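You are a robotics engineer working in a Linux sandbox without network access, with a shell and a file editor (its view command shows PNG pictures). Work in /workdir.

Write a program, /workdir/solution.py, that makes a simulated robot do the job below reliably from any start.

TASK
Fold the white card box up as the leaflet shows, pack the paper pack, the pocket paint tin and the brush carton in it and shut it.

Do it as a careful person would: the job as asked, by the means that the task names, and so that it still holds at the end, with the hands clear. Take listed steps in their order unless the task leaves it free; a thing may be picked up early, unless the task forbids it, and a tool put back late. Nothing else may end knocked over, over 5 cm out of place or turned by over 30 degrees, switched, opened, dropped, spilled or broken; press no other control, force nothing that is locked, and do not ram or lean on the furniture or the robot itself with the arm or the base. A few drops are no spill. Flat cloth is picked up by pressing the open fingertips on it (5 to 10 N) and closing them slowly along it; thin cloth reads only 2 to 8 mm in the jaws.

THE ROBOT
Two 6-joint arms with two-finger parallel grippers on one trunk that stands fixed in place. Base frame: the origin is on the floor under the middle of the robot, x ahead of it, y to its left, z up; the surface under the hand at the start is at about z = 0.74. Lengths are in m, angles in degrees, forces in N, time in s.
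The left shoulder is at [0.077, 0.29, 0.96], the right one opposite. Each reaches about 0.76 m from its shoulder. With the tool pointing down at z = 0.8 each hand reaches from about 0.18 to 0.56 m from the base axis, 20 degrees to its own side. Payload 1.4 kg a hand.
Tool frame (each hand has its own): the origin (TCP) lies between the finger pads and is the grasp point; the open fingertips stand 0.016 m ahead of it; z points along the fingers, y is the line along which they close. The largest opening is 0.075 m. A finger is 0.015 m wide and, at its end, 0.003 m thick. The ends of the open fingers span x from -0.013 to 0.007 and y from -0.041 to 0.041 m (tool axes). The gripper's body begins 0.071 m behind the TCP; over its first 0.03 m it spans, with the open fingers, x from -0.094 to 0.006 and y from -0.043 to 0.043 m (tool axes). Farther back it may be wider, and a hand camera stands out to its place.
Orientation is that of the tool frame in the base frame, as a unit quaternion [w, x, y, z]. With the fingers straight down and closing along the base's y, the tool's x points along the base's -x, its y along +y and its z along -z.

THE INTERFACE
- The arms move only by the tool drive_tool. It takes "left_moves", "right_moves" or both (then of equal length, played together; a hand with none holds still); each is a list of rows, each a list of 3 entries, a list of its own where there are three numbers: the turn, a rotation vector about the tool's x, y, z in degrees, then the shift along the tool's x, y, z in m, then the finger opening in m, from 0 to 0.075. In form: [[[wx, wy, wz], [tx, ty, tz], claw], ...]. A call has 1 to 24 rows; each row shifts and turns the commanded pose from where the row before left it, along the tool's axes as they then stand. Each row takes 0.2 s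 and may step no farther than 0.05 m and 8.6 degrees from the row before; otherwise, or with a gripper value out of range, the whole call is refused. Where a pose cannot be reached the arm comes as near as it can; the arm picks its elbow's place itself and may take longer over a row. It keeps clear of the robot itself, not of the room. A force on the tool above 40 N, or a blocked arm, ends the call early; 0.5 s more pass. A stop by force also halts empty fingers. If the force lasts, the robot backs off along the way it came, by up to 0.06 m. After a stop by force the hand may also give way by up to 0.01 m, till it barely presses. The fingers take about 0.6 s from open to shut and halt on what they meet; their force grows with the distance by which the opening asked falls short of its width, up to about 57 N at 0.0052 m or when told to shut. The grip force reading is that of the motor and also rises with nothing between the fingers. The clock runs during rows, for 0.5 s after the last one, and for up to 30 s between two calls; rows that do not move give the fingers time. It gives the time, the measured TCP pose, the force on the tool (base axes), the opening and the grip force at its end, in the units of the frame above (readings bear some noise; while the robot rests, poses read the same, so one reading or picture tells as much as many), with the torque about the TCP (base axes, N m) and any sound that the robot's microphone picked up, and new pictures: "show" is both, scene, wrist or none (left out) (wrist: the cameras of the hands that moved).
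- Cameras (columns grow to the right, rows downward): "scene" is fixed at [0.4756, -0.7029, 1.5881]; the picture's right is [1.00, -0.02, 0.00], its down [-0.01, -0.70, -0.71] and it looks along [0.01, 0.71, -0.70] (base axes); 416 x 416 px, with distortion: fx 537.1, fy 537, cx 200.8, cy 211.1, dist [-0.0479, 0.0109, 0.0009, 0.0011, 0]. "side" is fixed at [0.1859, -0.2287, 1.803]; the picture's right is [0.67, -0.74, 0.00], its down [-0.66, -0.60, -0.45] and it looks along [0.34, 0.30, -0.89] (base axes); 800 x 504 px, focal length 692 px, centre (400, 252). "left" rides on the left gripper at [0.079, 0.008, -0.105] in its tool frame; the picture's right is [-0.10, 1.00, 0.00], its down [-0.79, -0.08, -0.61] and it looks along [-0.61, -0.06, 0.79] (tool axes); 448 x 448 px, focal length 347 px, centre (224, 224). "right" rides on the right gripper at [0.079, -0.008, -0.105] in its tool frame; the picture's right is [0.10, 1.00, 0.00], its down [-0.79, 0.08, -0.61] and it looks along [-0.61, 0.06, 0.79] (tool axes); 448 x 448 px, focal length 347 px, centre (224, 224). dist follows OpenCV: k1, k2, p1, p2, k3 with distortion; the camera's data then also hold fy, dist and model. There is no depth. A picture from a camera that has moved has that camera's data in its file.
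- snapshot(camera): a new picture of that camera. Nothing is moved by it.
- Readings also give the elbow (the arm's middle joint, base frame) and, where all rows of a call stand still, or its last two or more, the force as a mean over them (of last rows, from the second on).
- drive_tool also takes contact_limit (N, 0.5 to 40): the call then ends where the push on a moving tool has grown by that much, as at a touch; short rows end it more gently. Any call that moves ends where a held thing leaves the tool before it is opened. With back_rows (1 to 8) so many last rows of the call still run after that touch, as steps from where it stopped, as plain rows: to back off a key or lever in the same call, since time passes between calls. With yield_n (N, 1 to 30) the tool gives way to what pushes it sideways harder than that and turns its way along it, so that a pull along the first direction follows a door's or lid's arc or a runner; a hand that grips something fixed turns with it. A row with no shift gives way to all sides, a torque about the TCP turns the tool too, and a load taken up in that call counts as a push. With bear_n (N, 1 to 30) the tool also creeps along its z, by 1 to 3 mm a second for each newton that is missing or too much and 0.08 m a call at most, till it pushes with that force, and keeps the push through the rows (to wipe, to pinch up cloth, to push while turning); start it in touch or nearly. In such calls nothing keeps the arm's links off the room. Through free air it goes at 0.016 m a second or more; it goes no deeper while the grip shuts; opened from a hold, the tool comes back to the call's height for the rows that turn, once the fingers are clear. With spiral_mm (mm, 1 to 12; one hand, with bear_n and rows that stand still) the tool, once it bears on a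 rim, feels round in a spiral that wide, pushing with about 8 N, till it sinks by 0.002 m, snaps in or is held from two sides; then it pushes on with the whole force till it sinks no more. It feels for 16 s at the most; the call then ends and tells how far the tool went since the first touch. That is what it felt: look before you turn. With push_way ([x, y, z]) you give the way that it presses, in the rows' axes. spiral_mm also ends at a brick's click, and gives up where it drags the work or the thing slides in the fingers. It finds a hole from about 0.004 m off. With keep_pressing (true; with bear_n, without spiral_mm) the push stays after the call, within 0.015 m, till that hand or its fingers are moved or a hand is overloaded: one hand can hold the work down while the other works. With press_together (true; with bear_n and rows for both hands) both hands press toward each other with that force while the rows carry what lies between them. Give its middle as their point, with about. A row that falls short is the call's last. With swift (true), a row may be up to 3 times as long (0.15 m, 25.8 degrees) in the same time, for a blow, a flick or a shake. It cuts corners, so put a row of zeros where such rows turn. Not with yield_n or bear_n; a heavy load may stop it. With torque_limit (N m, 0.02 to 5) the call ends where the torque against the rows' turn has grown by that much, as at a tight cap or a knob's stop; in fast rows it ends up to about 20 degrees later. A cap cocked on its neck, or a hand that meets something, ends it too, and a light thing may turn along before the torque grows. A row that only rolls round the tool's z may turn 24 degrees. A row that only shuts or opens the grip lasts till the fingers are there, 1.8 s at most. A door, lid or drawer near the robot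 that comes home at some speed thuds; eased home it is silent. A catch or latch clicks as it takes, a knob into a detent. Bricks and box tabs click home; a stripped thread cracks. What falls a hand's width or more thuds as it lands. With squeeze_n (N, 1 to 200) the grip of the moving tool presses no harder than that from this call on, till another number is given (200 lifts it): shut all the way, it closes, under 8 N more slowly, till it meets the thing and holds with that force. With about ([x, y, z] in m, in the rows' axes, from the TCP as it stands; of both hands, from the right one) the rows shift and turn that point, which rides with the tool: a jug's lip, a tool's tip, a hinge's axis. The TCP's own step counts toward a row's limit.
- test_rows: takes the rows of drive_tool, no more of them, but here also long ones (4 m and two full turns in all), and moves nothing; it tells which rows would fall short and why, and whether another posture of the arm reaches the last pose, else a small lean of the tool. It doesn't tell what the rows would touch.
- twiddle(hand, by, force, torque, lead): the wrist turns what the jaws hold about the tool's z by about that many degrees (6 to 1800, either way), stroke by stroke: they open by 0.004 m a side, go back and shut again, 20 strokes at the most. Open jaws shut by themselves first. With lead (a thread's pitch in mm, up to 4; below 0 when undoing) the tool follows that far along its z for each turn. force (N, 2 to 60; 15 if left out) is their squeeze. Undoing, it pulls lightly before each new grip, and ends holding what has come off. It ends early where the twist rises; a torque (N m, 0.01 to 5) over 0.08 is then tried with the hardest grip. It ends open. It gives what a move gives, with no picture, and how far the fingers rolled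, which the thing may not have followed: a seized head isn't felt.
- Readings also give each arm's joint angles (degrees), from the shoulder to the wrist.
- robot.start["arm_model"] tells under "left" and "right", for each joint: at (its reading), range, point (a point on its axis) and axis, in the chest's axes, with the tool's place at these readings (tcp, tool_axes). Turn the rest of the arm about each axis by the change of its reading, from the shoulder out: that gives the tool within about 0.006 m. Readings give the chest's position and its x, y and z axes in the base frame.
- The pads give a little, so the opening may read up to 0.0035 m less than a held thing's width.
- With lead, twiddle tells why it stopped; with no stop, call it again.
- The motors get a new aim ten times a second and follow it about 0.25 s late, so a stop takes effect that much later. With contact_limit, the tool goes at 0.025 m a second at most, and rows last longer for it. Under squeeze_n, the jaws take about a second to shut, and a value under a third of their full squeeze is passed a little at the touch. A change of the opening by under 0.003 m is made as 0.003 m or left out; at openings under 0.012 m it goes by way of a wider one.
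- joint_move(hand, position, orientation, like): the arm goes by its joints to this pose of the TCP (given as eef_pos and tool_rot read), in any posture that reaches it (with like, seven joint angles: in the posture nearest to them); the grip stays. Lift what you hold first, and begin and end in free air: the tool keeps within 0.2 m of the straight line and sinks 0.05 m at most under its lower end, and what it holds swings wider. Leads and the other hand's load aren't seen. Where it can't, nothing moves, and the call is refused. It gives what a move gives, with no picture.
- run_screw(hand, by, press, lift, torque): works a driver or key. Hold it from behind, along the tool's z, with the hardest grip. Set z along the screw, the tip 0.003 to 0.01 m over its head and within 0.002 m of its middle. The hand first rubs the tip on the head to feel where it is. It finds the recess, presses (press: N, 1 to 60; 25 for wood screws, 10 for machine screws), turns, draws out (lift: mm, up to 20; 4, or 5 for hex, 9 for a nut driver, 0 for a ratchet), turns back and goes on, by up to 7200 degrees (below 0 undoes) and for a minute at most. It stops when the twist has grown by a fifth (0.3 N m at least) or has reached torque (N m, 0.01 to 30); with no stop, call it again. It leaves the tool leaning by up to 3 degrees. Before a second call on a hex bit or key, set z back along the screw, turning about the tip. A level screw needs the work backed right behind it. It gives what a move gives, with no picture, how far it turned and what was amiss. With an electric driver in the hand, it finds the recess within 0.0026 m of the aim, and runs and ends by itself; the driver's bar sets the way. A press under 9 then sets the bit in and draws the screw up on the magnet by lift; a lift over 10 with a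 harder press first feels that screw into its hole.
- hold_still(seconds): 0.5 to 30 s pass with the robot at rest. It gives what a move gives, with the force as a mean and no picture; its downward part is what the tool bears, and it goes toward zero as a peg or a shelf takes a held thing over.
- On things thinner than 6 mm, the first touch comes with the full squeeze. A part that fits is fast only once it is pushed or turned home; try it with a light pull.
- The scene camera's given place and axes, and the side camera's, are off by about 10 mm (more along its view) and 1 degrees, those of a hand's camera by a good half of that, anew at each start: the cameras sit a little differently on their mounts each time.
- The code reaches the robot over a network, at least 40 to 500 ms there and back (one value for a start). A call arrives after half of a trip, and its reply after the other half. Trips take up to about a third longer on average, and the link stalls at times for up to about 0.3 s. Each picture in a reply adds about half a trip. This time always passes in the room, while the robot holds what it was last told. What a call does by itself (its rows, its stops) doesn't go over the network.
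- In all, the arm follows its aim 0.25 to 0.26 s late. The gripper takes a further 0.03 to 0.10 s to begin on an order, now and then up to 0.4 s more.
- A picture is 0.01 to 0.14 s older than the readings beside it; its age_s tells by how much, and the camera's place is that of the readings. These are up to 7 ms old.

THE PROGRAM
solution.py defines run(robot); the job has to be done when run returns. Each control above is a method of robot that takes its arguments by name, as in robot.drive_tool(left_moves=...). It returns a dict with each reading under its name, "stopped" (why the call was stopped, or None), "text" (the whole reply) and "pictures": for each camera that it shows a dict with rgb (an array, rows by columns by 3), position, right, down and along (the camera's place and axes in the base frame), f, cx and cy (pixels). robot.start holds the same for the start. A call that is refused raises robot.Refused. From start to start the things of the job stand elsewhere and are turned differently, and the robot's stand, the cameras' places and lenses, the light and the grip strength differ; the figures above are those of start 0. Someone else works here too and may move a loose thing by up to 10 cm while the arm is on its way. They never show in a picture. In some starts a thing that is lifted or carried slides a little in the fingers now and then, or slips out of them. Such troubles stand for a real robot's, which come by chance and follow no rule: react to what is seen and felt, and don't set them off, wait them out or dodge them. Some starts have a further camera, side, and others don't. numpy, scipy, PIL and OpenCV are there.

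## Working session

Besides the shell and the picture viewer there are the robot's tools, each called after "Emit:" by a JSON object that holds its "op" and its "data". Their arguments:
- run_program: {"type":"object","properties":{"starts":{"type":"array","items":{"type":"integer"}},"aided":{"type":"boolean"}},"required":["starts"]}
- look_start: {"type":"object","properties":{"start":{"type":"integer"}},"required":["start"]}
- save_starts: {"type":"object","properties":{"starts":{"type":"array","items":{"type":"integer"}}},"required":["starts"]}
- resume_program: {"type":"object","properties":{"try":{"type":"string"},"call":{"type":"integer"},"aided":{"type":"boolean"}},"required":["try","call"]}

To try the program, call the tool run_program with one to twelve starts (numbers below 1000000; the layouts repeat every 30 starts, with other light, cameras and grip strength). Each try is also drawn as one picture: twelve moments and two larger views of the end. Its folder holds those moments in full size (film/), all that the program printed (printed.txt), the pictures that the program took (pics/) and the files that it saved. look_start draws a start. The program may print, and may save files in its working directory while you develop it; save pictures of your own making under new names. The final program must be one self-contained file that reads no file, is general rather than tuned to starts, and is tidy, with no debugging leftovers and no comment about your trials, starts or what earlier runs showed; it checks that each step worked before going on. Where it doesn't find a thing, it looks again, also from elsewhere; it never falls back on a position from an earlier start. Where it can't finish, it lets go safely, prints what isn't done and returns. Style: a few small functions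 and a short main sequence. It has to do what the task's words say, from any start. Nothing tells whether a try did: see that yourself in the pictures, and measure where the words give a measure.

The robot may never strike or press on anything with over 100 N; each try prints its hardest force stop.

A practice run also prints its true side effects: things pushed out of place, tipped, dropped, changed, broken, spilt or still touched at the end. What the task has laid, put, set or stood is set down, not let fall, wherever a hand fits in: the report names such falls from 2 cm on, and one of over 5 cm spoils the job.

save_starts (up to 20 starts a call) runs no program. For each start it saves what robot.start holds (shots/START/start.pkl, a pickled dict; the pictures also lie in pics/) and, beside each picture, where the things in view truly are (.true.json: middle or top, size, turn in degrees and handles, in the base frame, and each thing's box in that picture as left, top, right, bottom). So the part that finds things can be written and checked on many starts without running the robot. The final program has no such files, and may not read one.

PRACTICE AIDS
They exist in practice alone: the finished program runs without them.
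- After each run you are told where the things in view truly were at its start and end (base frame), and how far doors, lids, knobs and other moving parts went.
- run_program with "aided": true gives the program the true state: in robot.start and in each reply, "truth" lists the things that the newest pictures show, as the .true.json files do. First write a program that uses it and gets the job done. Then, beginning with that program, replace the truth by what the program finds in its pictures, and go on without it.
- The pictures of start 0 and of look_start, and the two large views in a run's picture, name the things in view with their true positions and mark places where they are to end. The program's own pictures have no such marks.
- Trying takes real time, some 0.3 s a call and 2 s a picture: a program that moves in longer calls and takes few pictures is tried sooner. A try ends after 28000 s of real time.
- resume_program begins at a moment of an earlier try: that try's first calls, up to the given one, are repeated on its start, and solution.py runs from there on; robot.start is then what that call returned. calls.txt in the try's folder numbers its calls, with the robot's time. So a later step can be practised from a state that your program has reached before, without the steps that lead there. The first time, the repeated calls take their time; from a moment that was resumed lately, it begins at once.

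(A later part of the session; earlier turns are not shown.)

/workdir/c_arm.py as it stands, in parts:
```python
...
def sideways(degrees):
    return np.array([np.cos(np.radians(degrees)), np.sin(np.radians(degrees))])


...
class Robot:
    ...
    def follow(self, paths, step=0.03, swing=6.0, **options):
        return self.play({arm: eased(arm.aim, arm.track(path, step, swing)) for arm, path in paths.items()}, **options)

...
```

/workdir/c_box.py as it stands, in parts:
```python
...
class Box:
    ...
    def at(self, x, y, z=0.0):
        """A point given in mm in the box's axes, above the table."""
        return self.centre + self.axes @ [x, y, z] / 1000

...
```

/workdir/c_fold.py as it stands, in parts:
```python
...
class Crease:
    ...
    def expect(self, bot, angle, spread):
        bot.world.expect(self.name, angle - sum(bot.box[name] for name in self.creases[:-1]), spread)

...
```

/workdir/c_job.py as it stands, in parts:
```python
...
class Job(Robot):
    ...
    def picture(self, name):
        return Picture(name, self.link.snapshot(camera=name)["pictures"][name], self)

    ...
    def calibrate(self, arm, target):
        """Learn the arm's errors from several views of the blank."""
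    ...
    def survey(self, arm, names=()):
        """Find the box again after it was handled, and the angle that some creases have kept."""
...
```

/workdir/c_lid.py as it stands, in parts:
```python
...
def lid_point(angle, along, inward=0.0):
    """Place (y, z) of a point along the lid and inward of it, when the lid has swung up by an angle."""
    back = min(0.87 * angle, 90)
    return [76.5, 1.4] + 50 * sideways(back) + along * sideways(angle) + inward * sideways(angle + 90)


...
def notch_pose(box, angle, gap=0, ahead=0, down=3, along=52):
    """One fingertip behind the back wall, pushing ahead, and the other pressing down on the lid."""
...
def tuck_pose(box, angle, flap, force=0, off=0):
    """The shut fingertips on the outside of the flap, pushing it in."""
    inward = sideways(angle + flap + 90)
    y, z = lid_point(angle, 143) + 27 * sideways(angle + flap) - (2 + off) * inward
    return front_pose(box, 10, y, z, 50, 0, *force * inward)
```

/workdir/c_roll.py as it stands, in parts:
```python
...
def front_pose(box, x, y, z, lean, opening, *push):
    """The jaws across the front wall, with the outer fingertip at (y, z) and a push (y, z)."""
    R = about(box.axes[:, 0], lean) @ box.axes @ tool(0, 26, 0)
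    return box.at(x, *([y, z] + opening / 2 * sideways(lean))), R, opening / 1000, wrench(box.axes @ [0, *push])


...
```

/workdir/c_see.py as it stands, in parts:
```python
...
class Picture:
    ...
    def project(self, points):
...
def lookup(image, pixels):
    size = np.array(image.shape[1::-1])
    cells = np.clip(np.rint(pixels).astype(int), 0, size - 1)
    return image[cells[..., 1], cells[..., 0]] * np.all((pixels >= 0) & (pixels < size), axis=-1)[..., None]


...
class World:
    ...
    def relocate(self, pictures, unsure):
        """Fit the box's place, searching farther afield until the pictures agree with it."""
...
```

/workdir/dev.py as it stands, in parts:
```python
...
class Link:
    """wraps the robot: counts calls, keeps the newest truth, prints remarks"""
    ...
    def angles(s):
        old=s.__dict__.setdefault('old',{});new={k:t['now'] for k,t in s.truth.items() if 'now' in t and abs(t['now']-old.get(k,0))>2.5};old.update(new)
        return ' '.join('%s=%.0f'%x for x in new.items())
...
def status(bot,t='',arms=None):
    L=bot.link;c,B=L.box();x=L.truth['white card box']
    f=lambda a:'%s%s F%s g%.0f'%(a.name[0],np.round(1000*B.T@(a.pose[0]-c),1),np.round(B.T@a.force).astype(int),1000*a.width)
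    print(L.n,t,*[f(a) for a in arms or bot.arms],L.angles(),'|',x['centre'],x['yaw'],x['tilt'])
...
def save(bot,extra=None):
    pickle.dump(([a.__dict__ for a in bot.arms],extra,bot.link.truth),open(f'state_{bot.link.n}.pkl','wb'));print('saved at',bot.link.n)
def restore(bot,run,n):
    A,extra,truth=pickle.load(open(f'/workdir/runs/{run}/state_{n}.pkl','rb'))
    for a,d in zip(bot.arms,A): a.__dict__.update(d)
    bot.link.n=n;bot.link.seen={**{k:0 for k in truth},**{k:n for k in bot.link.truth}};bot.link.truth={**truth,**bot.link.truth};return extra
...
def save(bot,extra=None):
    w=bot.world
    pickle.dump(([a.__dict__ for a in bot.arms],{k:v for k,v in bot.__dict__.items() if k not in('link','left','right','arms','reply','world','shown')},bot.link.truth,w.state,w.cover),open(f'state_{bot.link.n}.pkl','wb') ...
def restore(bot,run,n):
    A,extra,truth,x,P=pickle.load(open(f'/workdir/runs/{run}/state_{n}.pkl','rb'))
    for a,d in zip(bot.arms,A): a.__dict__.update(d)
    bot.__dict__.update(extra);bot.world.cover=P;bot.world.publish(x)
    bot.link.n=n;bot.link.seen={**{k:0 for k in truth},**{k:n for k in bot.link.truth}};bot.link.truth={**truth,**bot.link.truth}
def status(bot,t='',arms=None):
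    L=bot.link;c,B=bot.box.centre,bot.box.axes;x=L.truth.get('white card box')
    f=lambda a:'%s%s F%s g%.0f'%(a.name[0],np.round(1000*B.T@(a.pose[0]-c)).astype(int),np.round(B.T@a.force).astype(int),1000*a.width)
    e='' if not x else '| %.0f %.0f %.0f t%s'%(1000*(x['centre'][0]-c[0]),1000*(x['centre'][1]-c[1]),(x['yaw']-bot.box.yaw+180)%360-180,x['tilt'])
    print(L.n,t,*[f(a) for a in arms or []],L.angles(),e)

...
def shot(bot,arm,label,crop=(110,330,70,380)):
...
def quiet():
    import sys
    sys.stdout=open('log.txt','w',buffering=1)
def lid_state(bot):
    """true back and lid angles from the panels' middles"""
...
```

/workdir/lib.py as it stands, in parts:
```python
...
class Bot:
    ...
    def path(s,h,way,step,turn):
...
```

View /workdir/runs/086_start18/shots.png

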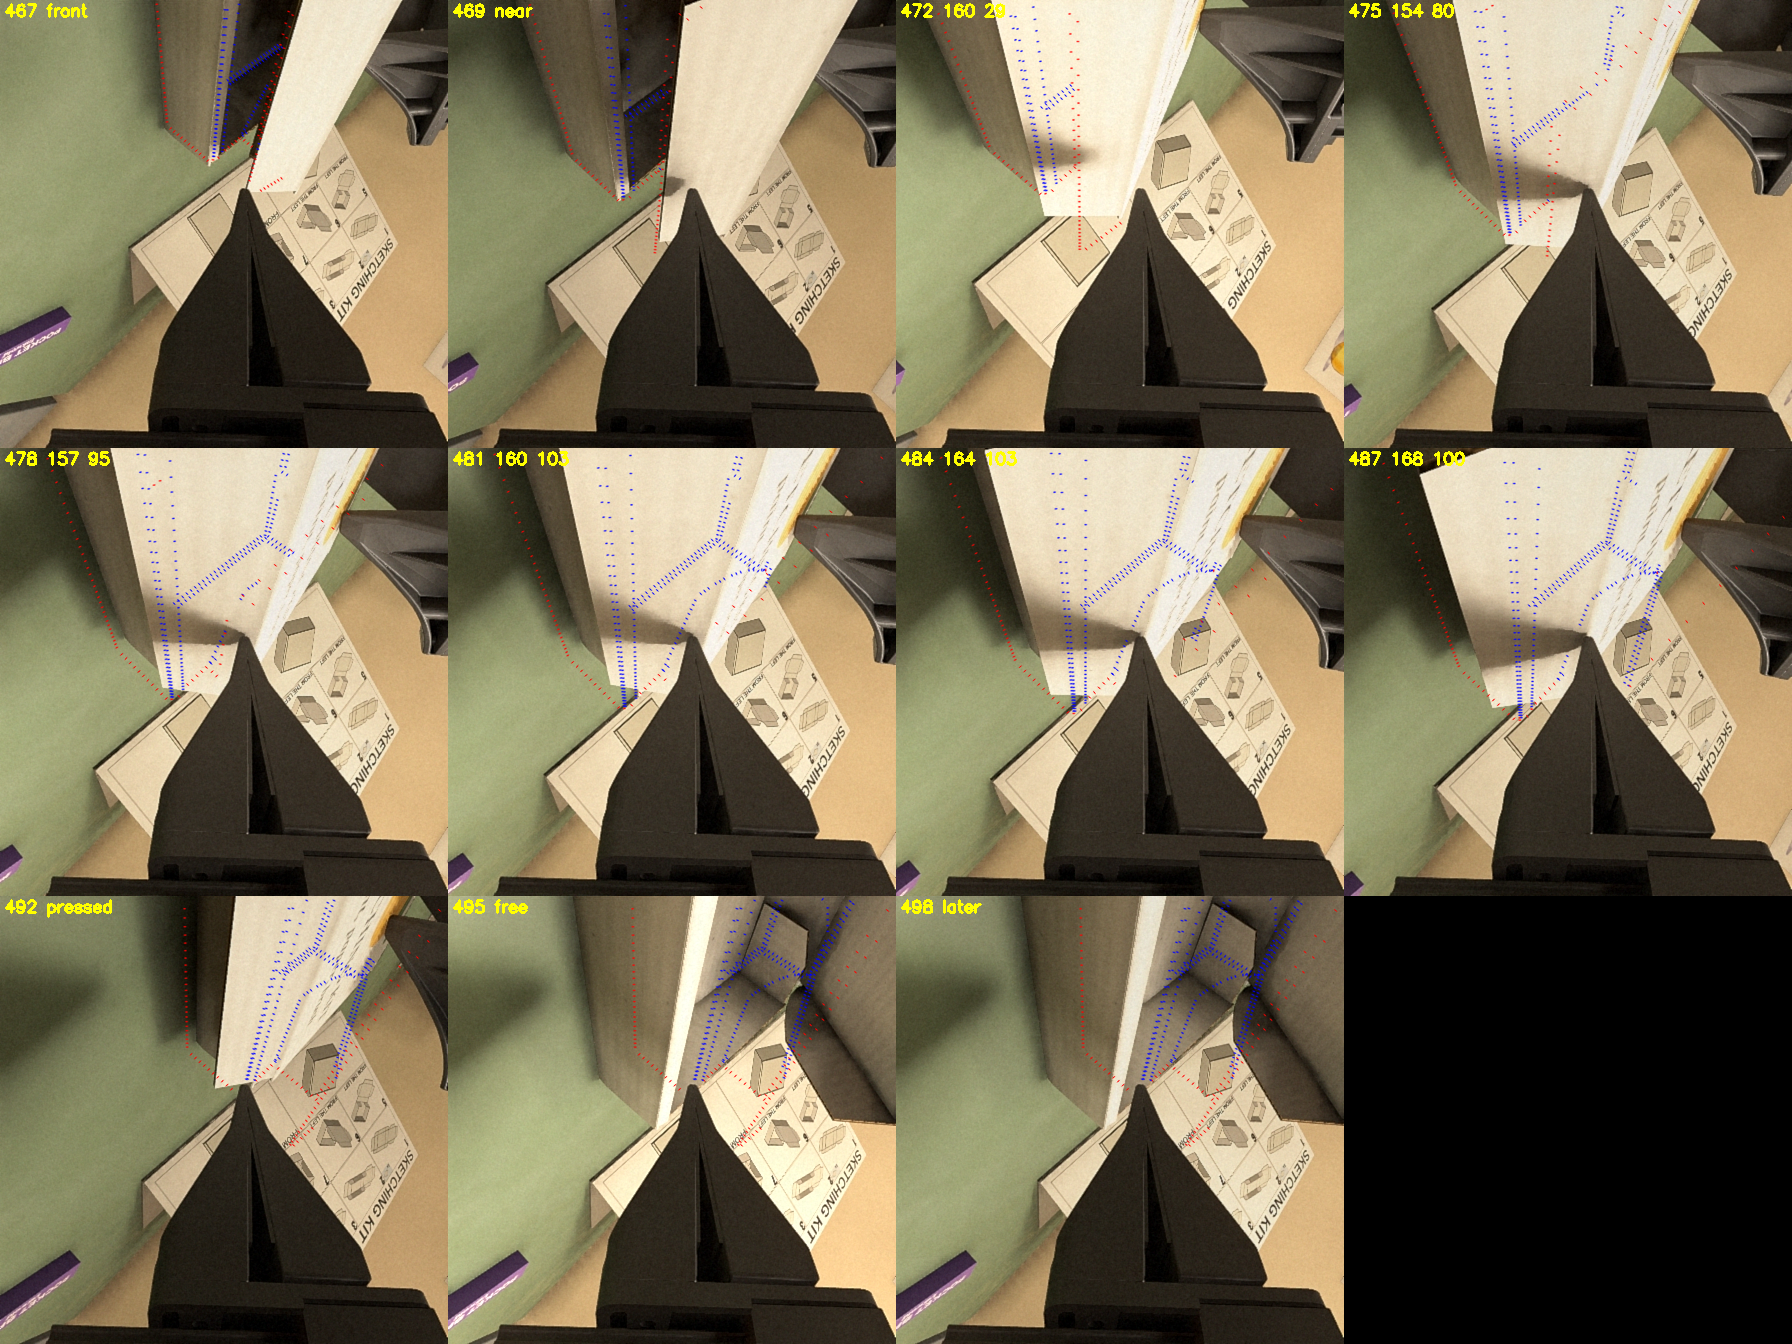

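```bash
cd /workdir && cat > solution.py <<'EOF'
import sys; sys.path.insert(0,'/workdir')
from c_lid import *
from dev import *
def run(robot):
    quiet()
    bot=Job(Link(robot));left,right=bot.arms;w=bot.world
    restore(bot,'085_start18',463);bot.link.angles()
    box=bot.box
    bot.follow({right:[front_pose(box,0,-120,120,50,0,0,0)]},step=0.015)
    w.expect('lid',62,6);w.expect('flap',60,2);w.expect('back',89,1)
    bot.survey(right,('lid',)); shot(bot,right,'front',None); save(bot)
    box=bot.box;a=box['back']+box['lid'];f=box['flap'];print(a,f)
    bot.follow({right:[tuck_pose(box,a,f,0,25),tuck_pose(box,a,f,0,10)]},step=0.015); status(bot,'near',bot.arms); shot(bot,right,'near',None)
    for al,fl in [(a+1,f+8),(155,85),(158,98),(161,103),(164,103),(167,102)]:
        F=(fl-55)*0.1
        bot.follow({right:[tuck_pose(box,al,fl,F)],left:[(None,None,None,notch_pose(box,al,0,0.4*F*sideways(al+fl+90)[0])[3])]},step=0.006,swing=3); status(bot,'%.0f %.0f'%(al,fl),bot.arms); lid_state(bot); shot(bot,right,'%.0f %.0f'%(al,fl),None)
    save(bot)
    bot.follow({left:[notch_pose(box,170,0,0,6)]},step=0.006,swing=3); status(bot,'held',bot.arms); lid_state(bot)
    bot.follow({right:[front_pose(box,10,-72,60,50,0,0,0),front_pose(box,10,-120,75,50,0,0,0)]},step=0.006,swing=3); status(bot,'off',bot.arms); lid_state(bot)
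    bot.follow({left:[notch_pose(box,181,2,0,18)]},step=0.006,swing=3); status(bot,'pressed',bot.arms); lid_state(bot); shot(bot,right,'pressed',None); save(bot)
    bot.follow({left:[notch_pose(box,180,8,0,0),(box.at(20,60,120),)]},step=0.008); status(bot,'free',bot.arms); lid_state(bot); shot(bot,right,'free',None)
    bot.link.hold_still(seconds=20); lid_state(bot); shot(bot,right,'later',None)
EOF
```

```text
(no output)
```

Emit:
{"op": "resume_program", "data": {"try": "085_start18", "call": 463, "aided": true}}

```text
start 18: the program ran to its end; ended at 917 s after 37 calls; force stops 0; side effects: kit box lid is still touched; picture: runs/087_start18/film.png
truly, at the start (base frame, m): white card box middle [0.425, 0.082, 0.741], turned 0.0 degrees; paper pack middle [0.293, -0.107, 0.748], turned 147.0 degrees; white card box inside top [0.425, 0.083, 0.743], turned 0.0 degrees; pocket paint tin middle [0.311, -0.221, 0.749], turned -162.0 degrees; brush carton middle [0.585, -0.137, 0.748], turned -134.0 degrees; white card box left side middle [0.313, 0.081, 0.741], turned to 0.0 degrees (shut 90.0, open 0.0); white card box left back ear middle [0.313, 0.182, 0.741], turned to 0.0 degrees (shut 90.0, open 0.0); white card box left front ear middle [0.313, -0.021, 0.741], turned to -0.0 degrees (shut 90.0, open 0.0); white card box back wall middle [0.424, 0.183, 0.741], turned to -0.0 degrees (shut 90.0, open 0.0); white card box front wall middle [0.425, -0.02, 0.741], turned to -0.0 degrees (shut 90.0, open 0.0); white card box wall top middle [0.425, -0.049, 0.741], turned to -0.0 degrees (shut 90.0, open 0.0); white card box left lid wing middle [0.323, 0.283, 0.741], turned to 0.0 degrees (shut 90.0, open 0.0); white card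 box inner wall middle [0.425, -0.077, 0.741], turned to -0.0 degrees (shut 90.0, open 0.0); white card box lid middle [0.424, 0.28, 0.741], turned to 0.0 degrees (shut 90.0, open 0.0); white card box right side middle [0.536, 0.082, 0.741], turned to 0.0 degrees (shut 90.0, open 0.0); white card box right back ear middle [0.536, 0.183, 0.741], turned to 0.0 degrees (shut 90.0, open 0.0)
truly, at the end (base frame, m): white card box middle [0.386, 0.106, 0.742], turned -8.0 degrees; paper pack middle [0.293, -0.107, 0.748], turned 147.0 degrees; white card box inside top [0.387, 0.108, 0.743], turned -8.0 degrees; pocket paint tin middle [0.311, -0.221, 0.749], turned -162.0 degrees; brush carton middle [0.585, -0.137, 0.748], turned -134.0 degrees; white card box wall top middle [0.376, 0.034, 0.792], turned to 75.6 degrees (shut 90.0, open 0.0); white card box lid middle [0.399, 0.193, 0.852], turned to 49.5 degrees (shut 90.0, open 0.0); white card box inner wall middle [0.376, 0.037, 0.769], turned to 103.3 degrees (shut 90.0, open 0.0); white card box front wall middle [0.375, 0.03, 0.767], turned to 89.6 degrees (shut 90.0, open 0.0); white card box lid flap middle [0.394, 0.158, 0.93], turned to 48.2 degrees (shut 90.0, open 0.0); white card box right lid wing middle [0.477, 0.162, 0.85], turned to 89.9 degrees (shut 90.0, open 0.0); white card box left lid wing middle [0.314, 0.186, 0.85], turned to 87.2 degrees (shut 90.0, open 0.0); white card box back wall middle [0.399, 0.196, 0.762], turned to 54.7 degrees (shut 90.0, open 0.0); white card box right side middle [0.472, 0.094, 0.767], turned to 88.8 degrees (shut 90.0, open 0.0); white card box right back ear middle [0.455, 0.171, 0.767], turned to 88.9 degrees (shut 90.0, open 0.0); white card box left side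 middle [0.3, 0.119, 0.767], turned to 89.0 degrees (shut 90.0, open 0.0)
truly, parts that move: white card box left side turns from 90 (shut) to 0 (open) degrees: 0 at the start, 0 to 89 on the way, 89 at the end; white card box left back ear turns from 90 (shut) to 0 (open) degrees: 0 at the start, 0 to 0 on the way, 0 at the end; white card box left front ear turns from 90 (shut) to 0 (open) degrees: -0 at the start, -0 to -0 on the way, -0 at the end; white card box back wall turns from 90 (shut) to 0 (open) degrees: -0 at the start, -0 to 90.5 on the way, 54.7 at the end; white card box front wall turns from 90 (shut) to 0 (open) degrees: -0 at the start, -0 to 89.6 on the way, 89.6 at the end; white card box wall top turns from 90 (shut) to 0 (open) degrees: -0 at the start, -0 to 75.7 on the way, 75.6 at the end; white card box left lid wing turns from 90 (shut) to 0 (open) degrees: 0 at the start, 0 to 87.7 on the way, 87.2 at the end; white card box inner wall turns from 90 (shut) to 0 (open) degrees: -0 at the start, -0 to 103.3 on the way, 103.3 at the end
```

```bash
cd /workdir && cat runs/087_start18/log.txt
```

```text
466 see lid 73/62 at 375 167 -4 [0.4 0.5 0.  0.7]
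saved at 467
162.01427182469104 60.15441918251106
468 near l(25,56,56)F(1,1,1)g60 r(8,-90,84)F(3,6,-4)g0  | 22 -3 -1 t0
470 163 68 l(25,55,55)F(0,1,1)g60 r(4,-81,68)F(2,5,-4)g0  | 22 -3 -1 t0
      back 90 [76 27] lid 63 [12 83] flap 60 [-69 104] LW 87  RW 90 
473 155 85 l(26,53,57)F(0,0,0)g60 r(4,-72,77)F(-0,2,-1)g0 flap=63 | 22 -4 -2 t0
      back 90 [76 27] lid 60 [13 86] flap 63 [-66 110] LW 87  RW 90 
476 158 98 l(26,53,58)F(1,-1,-1)g60 r(3,-65,74)F(2,6,-2)g0 lid=58 flap=74 | 22 -5 -2 t0
      back 90 [76 27] lid 58 [15 88] flap 75 [-61 111] LW 87  RW 90 
479 161 103 l(26,53,58)F(0,-1,-1)g60 r(4,-60,71)F(1,6,-1)g0 flap=82 | 22 -5 -2 t0
      back 90 [76 27] lid 58 [15 89] flap 83 [-58 109] LW 87  RW 90 
482 164 103 l(26,53,58)F(0,-1,-1)g60 r(5,-58,69)F(-0,0,2)g0 flap=86 | 22 -5 -2 t0
      back 90 [76 27] lid 58 [15 88] flap 86 [-58 108] LW 87  RW 90 
485 167 102 l(26,53,58)F(1,-1,-1)g60 r(6,-56,65)F(-1,-1,2)g0  | 22 -5 -2 t0
      back 90 [76 27] lid 59 [15 88] flap 85 [-58 108] LW 87  RW 90 
saved at 487
488 held l(24,54,61)F(3,-4,-18)g57 r(5,-61,54)F(-0,0,2)g0 lid=63 flap=80 | 22 -5 -2 t0
      back 90 [76 27] lid 63 [12 83] flap 80 [-64  99] LW 87  RW 90 
490 off l(21,52,55)F(0,-1,-7)g57 r(9,-121,71)F(-2,-5,5)g0 lid=71 flap=55 | 21 -11 -2 t0
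      back 90 [76 27] lid 71 [ 8 74] flap 55 [-76  85] LW 87  RW 90 
492 pressed l(16,55,47)F(1,2,-21)g57 r(8,-121,71)F(-2,-5,4)g0 lid=86 flap=36 | 19 -9 -1 t0
      back 90 [76 27] lid 86 [ 4 56] flap 35 [-84  50] LW 88  RW 90 
saved at 494
495 free l(20,61,117)F(-2,2,8)g63 r(8,-121,71)F(-2,-5,4)g0 back=55 lid=50 flap=48 | 11 -61 -4 t0
      back 55 [91 22] lid 50 [ 88 112] flap 48 [ 53 190] LW 87  RW 90 
      back 55 [91 22] lid 50 [ 88 112] flap 48 [ 53 190] LW 87  RW 90 
```

View /workdir/runs/087_start18/shots.png

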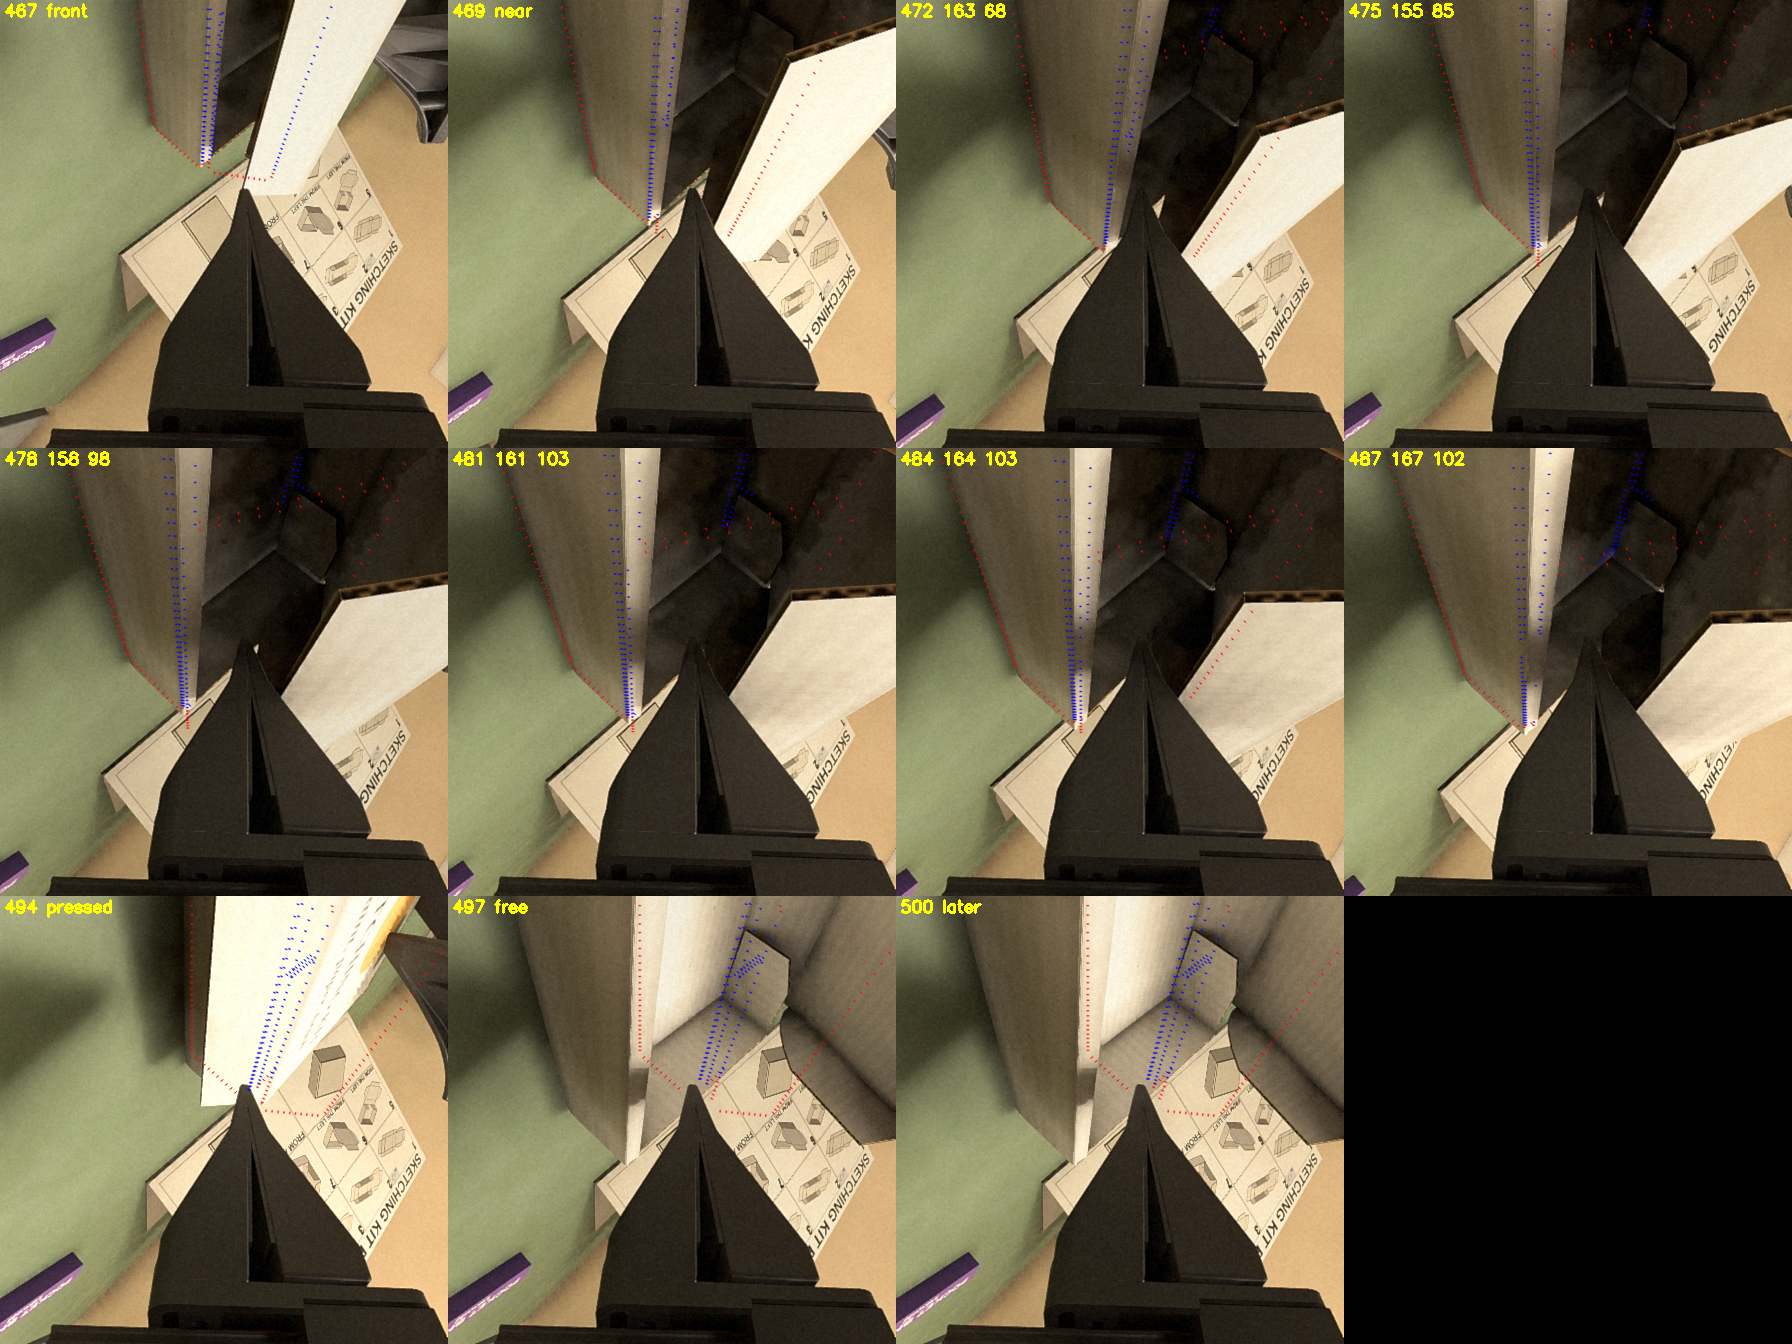

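```bash
cd /workdir && tail -5 runs/082_start18/log.txt; head -5 runs/083_start18/log.txt; head -3 runs/084_start18/log.txt; cat >> c_lid.py <<'EOF'


def lid_angle(box, picture):
    """How far the lid has swung, from where the bright flap ends against the dark inside."""
    angles = np.arange(137, 164, 0.5)
    edges = [[box.at(x, *lid_point(angle, 143) + 41.4 * sideways(angle + box["flap"])) for x in range(-30, 30, 5)] for angle in angles]
    light = lookup(picture.white, picture.project(np.array(edges))).mean(1)
    return angles[1 + np.argmax(light[:-2] - light[2:])]
EOF
cat > solution.py <<'EOF'
import sys; sys.path.insert(0,'/workdir')
from c_lid import *
from dev import *
def run(robot):
    quiet()
    bot=Job(Link(robot));left,right=bot.arms;w=bot.world
    restore(bot,'085_start18',463);bot.link.angles()
    box=bot.box
    bot.follow({right:[front_pose(box,0,-120,120,50,0,0,0)]},step=0.015)
    w.expect('lid',62,6);w.expect('flap',60,2);w.expect('back',89,1)
    P=[bot.picture(n) for n in('right','side')];print(w.relocate(P,('lid',)))
    P[0].calibrate(right.error)
    box=bot.box;a=lid_angle(box,P[0]);f=box['flap'];print(a,f);w.expect('lid',a-89,2)
    shot(bot,right,'front',None); save(bot)
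    bot.follow({right:[tuck_pose(box,a,f,0,25),tuck_pose(box,a,f,0,10)]},step=0.015); status(bot,'near',bot.arms); shot(bot,right,'near',None)
    for al,fl in [(a+1,f+8),(155,85),(158,98),(161,103),(164,103),(167,102)]:
        F=(fl-55)*0.1
        bot.follow({right:[tuck_pose(box,al,fl,F)],left:[(None,None,None,notch_pose(box,al,0,0.4*F*sideways(al+fl+90)[0])[3])]},step=0.006,swing=3); status(bot,'%.0f %.0f'%(al,fl),bot.arms); lid_state(bot); shot(bot,right,'%.0f %.0f'%(al,fl),None)
    save(bot)
    bot.follow({left:[notch_pose(box,170,0,0,6)]},step=0.006,swing=3); status(bot,'held',bot.arms); lid_state(bot)
    bot.follow({right:[front_pose(box,10,-72,60,50,0,0,0),front_pose(box,10,-120,75,50,0,0,0)]},step=0.006,swing=3); status(bot,'off',bot.arms); lid_state(bot)
    bot.follow({left:[notch_pose(box,181,2,0,18)]},step=0.006,swing=3); status(bot,'pressed',bot.arms); lid_state(bot); shot(bot,right,'pressed',None); save(bot)
    bot.follow({left:[notch_pose(box,180,8,0,0),(box.at(20,60,120),)]},step=0.008); status(bot,'free',bot.arms); lid_state(bot); shot(bot,right,'free',None)
    bot.link.hold_still(seconds=20); lid_state(bot); shot(bot,right,'later',None)
EOF
```

```text
483 (165, 115, 5, 60, 0, 0) l(19,-58,81)F(-2,0,8)g60  | 5 -254 -6 t6
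      back 7 [101   6] lid 43 [176  57] flap 64 [221 127] LW 87  RW 90 
485 (150, 115, 5, 60, 0, 0) l(17,-51,108)F(-2,1,8)g60  | 4 -253 -6 t6
      back 6 [102   6] lid 43 [177  56] flap 64 [222 126] LW 87  RW 90 
      back 6 [102   6] lid 43 [177  56] flap 64 [222 125] LW 87  RW 90 
440 clamp r(-62,-73,18)F(-0,-0,-5)g8  | 13 -2 -1 t0
441 (7, 190, 32, 75, 0, 0) l(21,284,48)F(-0,1,4)g75  | 13 -2 -1 t0
442 (7, 160, 42, 75, 0, 0) l(20,259,49)F(0,1,3)g75  | 13 -2 -1 t0
443 (10, 128, 45, 75, 0, 0) l(18,226,54)F(2,-1,0)g75 back=12 | 13 -2 -1 t0
444 (45, 120, 45, 75, 0, 0) l(21,179,138)F(0,-1,2)g75 back=34 lid=7 | 14 -2 -2 t0
454 rear l(15,-47,113)F(-1,0,1)g66 lid=57 flap=60 | 11 -7 -1 t0
      back 90 [76 27] lid 57 [16 90] flap 60 [-62 119] LW 87  RW 90 
saved at 456
```

Emit:
{"op": "resume_program", "data": {"try": "085_start18", "call": 463, "aided": true}}

```text
start 18: the program crashed; ended at 869 s after 3 calls; force stops 0; side effects: kit box lid is still touched; picture: runs/088_start18/film.png
truly, at the start (base frame, m): white card box middle [0.425, 0.082, 0.741], turned 0.0 degrees; paper pack middle [0.293, -0.107, 0.748], turned 147.0 degrees; white card box inside top [0.425, 0.083, 0.743], turned 0.0 degrees; pocket paint tin middle [0.311, -0.221, 0.749], turned -162.0 degrees; brush carton middle [0.585, -0.137, 0.748], turned -134.0 degrees; white card box left side middle [0.313, 0.081, 0.741], turned to 0.0 degrees (shut 90.0, open 0.0); white card box left back ear middle [0.313, 0.182, 0.741], turned to 0.0 degrees (shut 90.0, open 0.0); white card box left front ear middle [0.313, -0.021, 0.741], turned to -0.0 degrees (shut 90.0, open 0.0); white card box back wall middle [0.424, 0.183, 0.741], turned to -0.0 degrees (shut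 90.0, open 0.0); white card box front wall middle [0.425, -0.02, 0.741], turned to -0.0 degrees (shut 90.0, open 0.0); white card box wall top middle [0.425, -0.049, 0.741], turned to -0.0 degrees (shut 90.0, open 0.0); white card box left lid wing middle [0.323, 0.283, 0.741], turned to 0.0 degrees (shut 90.0, open 0.0); white card box inner wall middle [0.425, -0.077, 0.741], turned to -0.0 degrees (shut 90.0, open 0.0); white card box lid middle [0.424, 0.28, 0.741], turned to 0.0 degrees (shut 90.0, open 0.0); white card box right side middle [0.536, 0.082, 0.741], turned to 0.0 degrees (shut 90.0, open 0.0); white card box right back ear middle [0.536, 0.183, 0.741], turned to 0.0 degrees (shut 90.0, open 0.0)
truly, at the end (base frame, m): white card box middle [0.397, 0.164, 0.741], turned -5.0 degrees; paper pack middle [0.293, -0.107, 0.748], turned 147.0 degrees; pocket paint tin middle [0.311, -0.221, 0.749], turned -162.0 degrees; brush carton middle [0.585, -0.137, 0.748], turned -134.0 degrees; white card box back wall middle [0.404, 0.24, 0.767], turned to 90.5 degrees (shut 90.0, open 0.0); white card box right back ear middle [0.462, 0.23, 0.767], turned to 92.9 degrees (shut 90.0, open 0.0); white card box lid middle [0.398, 0.176, 0.824], turned to 62.2 degrees (shut 90.0, open 0.0); white card box lid flap middle [0.39, 0.096, 0.846], turned to 59.9 degrees (shut 90.0, open 0.0); white card box right lid wing middle [0.478, 0.157, 0.809], turned to 89.9 degrees (shut 90.0, open 0.0); white card box wall top middle [0.39, 0.091, 0.792], turned to 75.7 degrees (shut 90.0, open 0.0); white card box right side middle [0.483, 0.156, 0.767], turned to 88.8 degrees (shut 90.0, open 0.0); white card box front wall middle [0.389, 0.087, 0.767], turned to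 89.6 degrees (shut 90.0, open 0.0); white card box inner wall middle [0.39, 0.094, 0.769], turned to 103.3 degrees (shut 90.0, open 0.0); white card box left lid wing middle [0.314, 0.173, 0.809], turned to 87.0 degrees (shut 90.0, open 0.0); white card box left side middle [0.31, 0.172, 0.767], turned to 88.6 degrees (shut 90.0, open 0.0); leaflet middle [0.755, 0.184, 0.873], turned -103.0 degrees
truly, parts that move: white card box left side turns from 90 (shut) to 0 (open) degrees: 0 at the start, 0 to 88.6 on the way, 88.6 at the end; white card box left back ear turns from 90 (shut) to 0 (open) degrees: 0 at the start, 0 to 0 on the way, 0 at the end; white card box left front ear turns from 90 (shut) to 0 (open) degrees: -0 at the start, -0 to -0 on the way, -0 at the end; white card box back wall turns from 90 (shut) to 0 (open) degrees: -0 at the start, -0 to 90.5 on the way, 90.5 at the end; white card box front wall turns from 90 (shut) to 0 (open) degrees: -0 at the start, -0 to 89.6 on the way, 89.6 at the end; white card box wall top turns from 90 (shut) to 0 (open) degrees: -0 at the start, -0 to 75.7 on the way, 75.7 at the end; white card box left lid wing turns from 90 (shut) to 0 (open) degrees: 0 at the start, 0 to 87 on the way, 87 at the end; white card box inner wall turns from 90 (shut) to 0 (open) degrees: -0 at the start, -0 to 103.3 on the way, 103.3 at the end
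Traceback (most recent call last):
  File "solution.py", line 13, in run
    box=bot.box;a=lid_angle(box,P[0]);f=box['flap'];print(a,f);w.expect('lid',a-89,2)
                  ~~~~~~~~~^^^^^^^^^^
  File "/workdir/c_lid.py", line 67, in lid_angle
    light = lookup(picture.white, picture.project(np.array(edges))).mean(1)
            ~~~~~~^^^^^^^^^^^^^^^^^^^^^^^^^^^^^^^^^^^^^^^^^^^^^^^^^
  File "/workdir/c_see.py", line 116, in lookup
    return image[cells[..., 1], cells[..., 0]] * np.all((pixels >= 0) & (pixels < size), axis=-1)[..., None]
           ~~~~~~~~~~~~~~~~~~~~~~~~~~~~~~~~~~~~^~~~~~~~~~~~~~~~~~~~~~~~~~~~~~~~~~~~~~~~~~~~~~~~~~~~~~~~~~~~~
ValueError: operands could not be broadcast together with shapes (54,12) (54,12,1)
```

```bash
cd /workdir && sed -i 's/light = lookup(picture.white, picture.project(np.array(edges))).mean(1)/light = lookup(picture.white[..., None], picture.project(np.array(edges))).mean((1, 2))/' c_lid.py
```

```text
(no output)
```

Emit:
{"op": "resume_program", "data": {"try": "085_start18", "call": 463, "aided": true}}

```text
start 18: the program ran to its end; ended at 916 s after 37 calls; force stops 0; side effects: kit box lid is still touched; picture: runs/089_start18/film.png
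truly, at the start (base frame, m): white card box middle [0.425, 0.082, 0.741], turned 0.0 degrees; paper pack middle [0.293, -0.107, 0.748], turned 147.0 degrees; white card box inside top [0.425, 0.083, 0.743], turned 0.0 degrees; pocket paint tin middle [0.311, -0.221, 0.749], turned -162.0 degrees; brush carton middle [0.585, -0.137, 0.748], turned -134.0 degrees; white card box left side middle [0.313, 0.081, 0.741], turned to 0.0 degrees (shut 90.0, open 0.0); white card box left back ear middle [0.313, 0.182, 0.741], turned to 0.0 degrees (shut 90.0, open 0.0); white card box left front ear middle [0.313, -0.021, 0.741], turned to -0.0 degrees (shut 90.0, open 0.0); white card box back wall middle [0.424, 0.183, 0.741], turned to -0.0 degrees (shut 90.0, open 0.0); white card box front wall middle [0.425, -0.02, 0.741], turned to -0.0 degrees (shut 90.0, open 0.0); white card box wall top middle [0.425, -0.049, 0.741], turned to -0.0 degrees (shut 90.0, open 0.0); white card box left lid wing middle [0.323, 0.283, 0.741], turned to 0.0 degrees (shut 90.0, open 0.0); white card box inner wall middle [0.425, -0.077, 0.741], turned to -0.0 degrees (shut 90.0, open 0.0); white card box lid middle [0.424, 0.28, 0.741], turned to 0.0 degrees (shut 90.0, open 0.0); white card box right side middle [0.536, 0.082, 0.741], turned to 0.0 degrees (shut 90.0, open 0.0); white card box right back ear middle [0.536, 0.183, 0.741], turned to 0.0 degrees (shut 90.0, open 0.0)
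truly, at the end (base frame, m): white card box middle [0.376, 0.109, 0.742], turned -7.0 degrees; paper pack middle [0.293, -0.107, 0.748], turned 147.0 degrees; white card box inside top [0.377, 0.111, 0.743], turned -7.0 degrees; pocket paint tin middle [0.311, -0.221, 0.749], turned -162.0 degrees; brush carton middle [0.585, -0.137, 0.748], turned -134.0 degrees; white card box wall top middle [0.367, 0.037, 0.792], turned to 75.6 degrees (shut 90.0, open 0.0); white card box lid middle [0.388, 0.194, 0.851], turned to 51.5 degrees (shut 90.0, open 0.0); white card box inner wall middle [0.367, 0.04, 0.769], turned to 103.3 degrees (shut 90.0, open 0.0); white card box front wall middle [0.366, 0.033, 0.767], turned to 89.6 degrees (shut 90.0, open 0.0); white card box lid flap middle [0.383, 0.156, 0.928], turned to 50.7 degrees (shut 90.0, open 0.0); white card box right lid wing middle [0.466, 0.165, 0.849], turned to 89.9 degrees (shut 90.0, open 0.0); white card box left lid wing middle [0.303, 0.186, 0.849], turned to 87.1 degrees (shut 90.0, open 0.0); white card box back wall middle [0.388, 0.2, 0.762], turned to 54.6 degrees (shut 90.0, open 0.0); white card box right side middle [0.463, 0.098, 0.767], turned to 88.9 degrees (shut 90.0, open 0.0); white card box right back ear middle [0.444, 0.175, 0.767], turned to 89.2 degrees (shut 90.0, open 0.0); white card box left side middle [0.29, 0.121, 0.767], turned to 88.8 degrees (shut 90.0, open 0.0)
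truly, parts that move: white card box left side turns from 90 (shut) to 0 (open) degrees: 0 at the start, 0 to 88.8 on the way, 88.8 at the end; white card box left back ear turns from 90 (shut) to 0 (open) degrees: 0 at the start, 0 to 0 on the way, 0 at the end; white card box left front ear turns from 90 (shut) to 0 (open) degrees: -0 at the start, -0 to -0 on the way, -0 at the end; white card box back wall turns from 90 (shut) to 0 (open) degrees: -0 at the start, -0 to 90.5 on the way, 54.6 at the end; white card box front wall turns from 90 (shut) to 0 (open) degrees: -0 at the start, -0 to 89.6 on the way, 89.6 at the end; white card box wall top turns from 90 (shut) to 0 (open) degrees: -0 at the start, -0 to 75.7 on the way, 75.6 at the end; white card box left lid wing turns from 90 (shut) to 0 (open) degrees: 0 at the start, 0 to 87.6 on the way, 87.1 at the end; white card box inner wall turns from 90 (shut) to 0 (open) degrees: -0 at the start, -0 to 103.3 on the way, 103.3 at the end
```

```bash
cd /workdir && cat runs/089_start18/log.txt; python3 -c "
import cv2
im=cv2.imread('runs/089_start18/shots.png');cv2.imwrite('v/a.png',cv2.resize(im[:896],None,fx=0.75,fy=0.75,interpolation=cv2.INTER_AREA))"
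```

```text
[np.float64(0.40425531914893614), np.float64(0.5573770491803278)]
153.5 60.0
saved at 467
468 near l(36,55,56)F(1,1,1)g60 r(8,-83,106)F(2,6,-3)g0  | 34 -5 -0 t0
470 154 68 l(36,55,54)F(1,1,1)g60 r(7,-78,90)F(3,7,-5)g0 lid=66 flap=72 | 33 -3 -0 t0
      back 90 [76 27] lid 66 [10 80] flap 72 [-68  93] LW 87  RW 90 
473 155 85 l(37,55,54)F(0,0,2)g60 r(6,-69,83)F(1,5,-3)g0 lid=69 flap=88 | 34 -3 -1 t0
      back 88 [77 27] lid 69 [12 79] flap 88 [-62  88] LW 87  RW 90 
476 158 98 l(37,55,54)F(0,-0,2)g60 r(6,-64,76)F(2,7,-3)g0 back=87 flap=99 | 34 -3 -1 t0
      back 87 [78 27] lid 71 [13 79] flap 100 [-57  86] LW 87  RW 90 
479 161 103 l(37,55,54)F(0,-1,1)g60 r(7,-59,74)F(2,7,-3)g0 flap=107 | 34 -3 -1 t0
      back 87 [78 27] lid 71 [14 79] flap 107 [-54  86] LW 87  RW 90 
482 164 103 l(37,55,54)F(0,-0,1)g60 r(9,-57,71)F(-0,0,2)g0 flap=111 | 34 -3 -1 t0
      back 86 [78 27] lid 71 [14 79] flap 111 [-52  86] LW 87  RW 90 
485 167 102 l(37,56,54)F(0,-1,1)g60 r(9,-57,64)F(-1,-1,3)g0 flap=106 | 34 -3 -1 t0
      back 87 [78 27] lid 70 [14 80] flap 106 [-54  88] LW 87  RW 90 
saved at 487
488 held l(34,54,58)F(1,-2,-12)g57 r(7,-60,55)F(-1,-1,3)g0 back=90 | 32 -4 -2 t0
      back 90 [76 27] lid 69 [ 9 77] flap 106 [-59  81] LW 87  RW 90 
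490 off l(27,53,54)F(-0,-1,-7)g57 r(10,-120,71)F(-2,-5,4)g0 back=86 lid=78 RB=89 flap=61 | 27 -12 -1 t0
      back 86 [79 27] lid 78 [11 72] flap 61 [-72  77] LW 87  RW 90 
492 pressed l(20,52,47)F(1,2,-21)g57 r(9,-120,71)F(-2,-4,4)g0 back=90 lid=86 flap=34 | 23 -10 -0 t0
      back 90 [76 27] lid 86 [ 5 56] flap 34 [-83  50] LW 88  RW 90 
saved at 494
495 free l(19,60,117)F(-2,2,9)g63 r(9,-120,71)F(-2,-4,4)g0 back=55 lid=52 flap=51 | 13 -60 -2 t0
      back 55 [92 22] lid 52 [ 86 111] flap 51 [ 48 188] LW 87  RW 90 
      back 55 [92 22] lid 52 [ 86 111] flap 51 [ 48 188] LW 87  RW 90 
```

View /workdir/v/a.png

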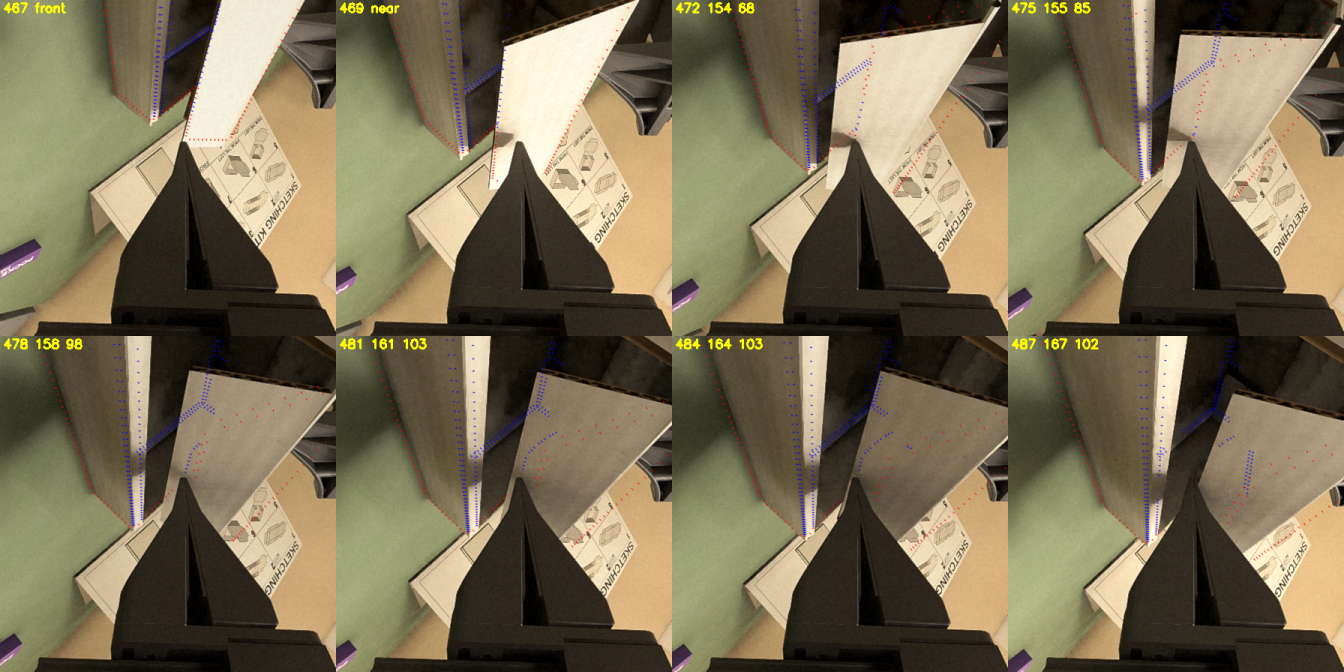

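```bash
cd /workdir && cat > solution.py <<'EOF'
import sys; sys.path.insert(0,'/workdir')
from c_lid import *
from dev import *
def run(robot):
    quiet()
    bot=Job(Link(robot));left,right=bot.arms;w=bot.world
    restore(bot,'085_start18',463);bot.link.angles()
    box=bot.box
    bot.follow({right:[front_pose(box,10,-120,120,50,0,0,0)]},step=0.015)
    w.expect('lid',62,6);w.expect('flap',60,2);w.expect('back',89,1)
    P=bot.picture('right');P.calibrate(right.error)
    box=bot.box;a=lid_angle(box,P);f=box['flap'];print(a,f);w.expect('lid',a-89,2)
    bot.follow({right:[tuck_pose(box,a,f,0,25),tuck_pose(box,a,f,0,10)]},step=0.015); status(bot,'near',bot.arms)
    for al,fl in [(a+1,f+8),(155,85),(158,98),(160,103)]:
        F=(fl-55)*0.1
        bot.follow({right:[tuck_pose(box,al,fl,F)],left:[(None,None,None,notch_pose(box,al,0,0.4*F*sideways(al+fl+90)[0])[3])]},step=0.006,swing=3); status(bot,'%.0f %.0f'%(al,fl),bot.arms)
    lid_state(bot); shot(bot,right,'pushed',None);save(bot)
    for al,d in[(160,5),(163,6),(166,7),(170,9),(175,11)]:
        bot.follow({left:[notch_pose(box,al,0,2,d)],right:[tuck_pose(box,162,103,5.5)]},step=0.006,swing=3); status(bot,'down %d'%al,bot.arms); lid_state(bot); shot(bot,right,'down',None)
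    bot.follow({right:[front_pose(box,10,-72,70,50,0,0,0),front_pose(box,10,-120,85,50,0,0,0)]},step=0.006,swing=3); status(bot,'off',bot.arms); lid_state(bot)
    bot.follow({left:[notch_pose(box,181,2,0,18)]},step=0.006,swing=3); status(bot,'pressed',bot.arms); lid_state(bot); shot(bot,right,'pressed',None); save(bot)
    bot.follow({left:[notch_pose(box,180,8,0,0),(box.at(20,60,120),)]},step=0.008); status(bot,'free',bot.arms); lid_state(bot); shot(bot,right,'free',None)
    bot.link.hold_still(seconds=20); lid_state(bot)
EOF
```

```text
(no output)
```

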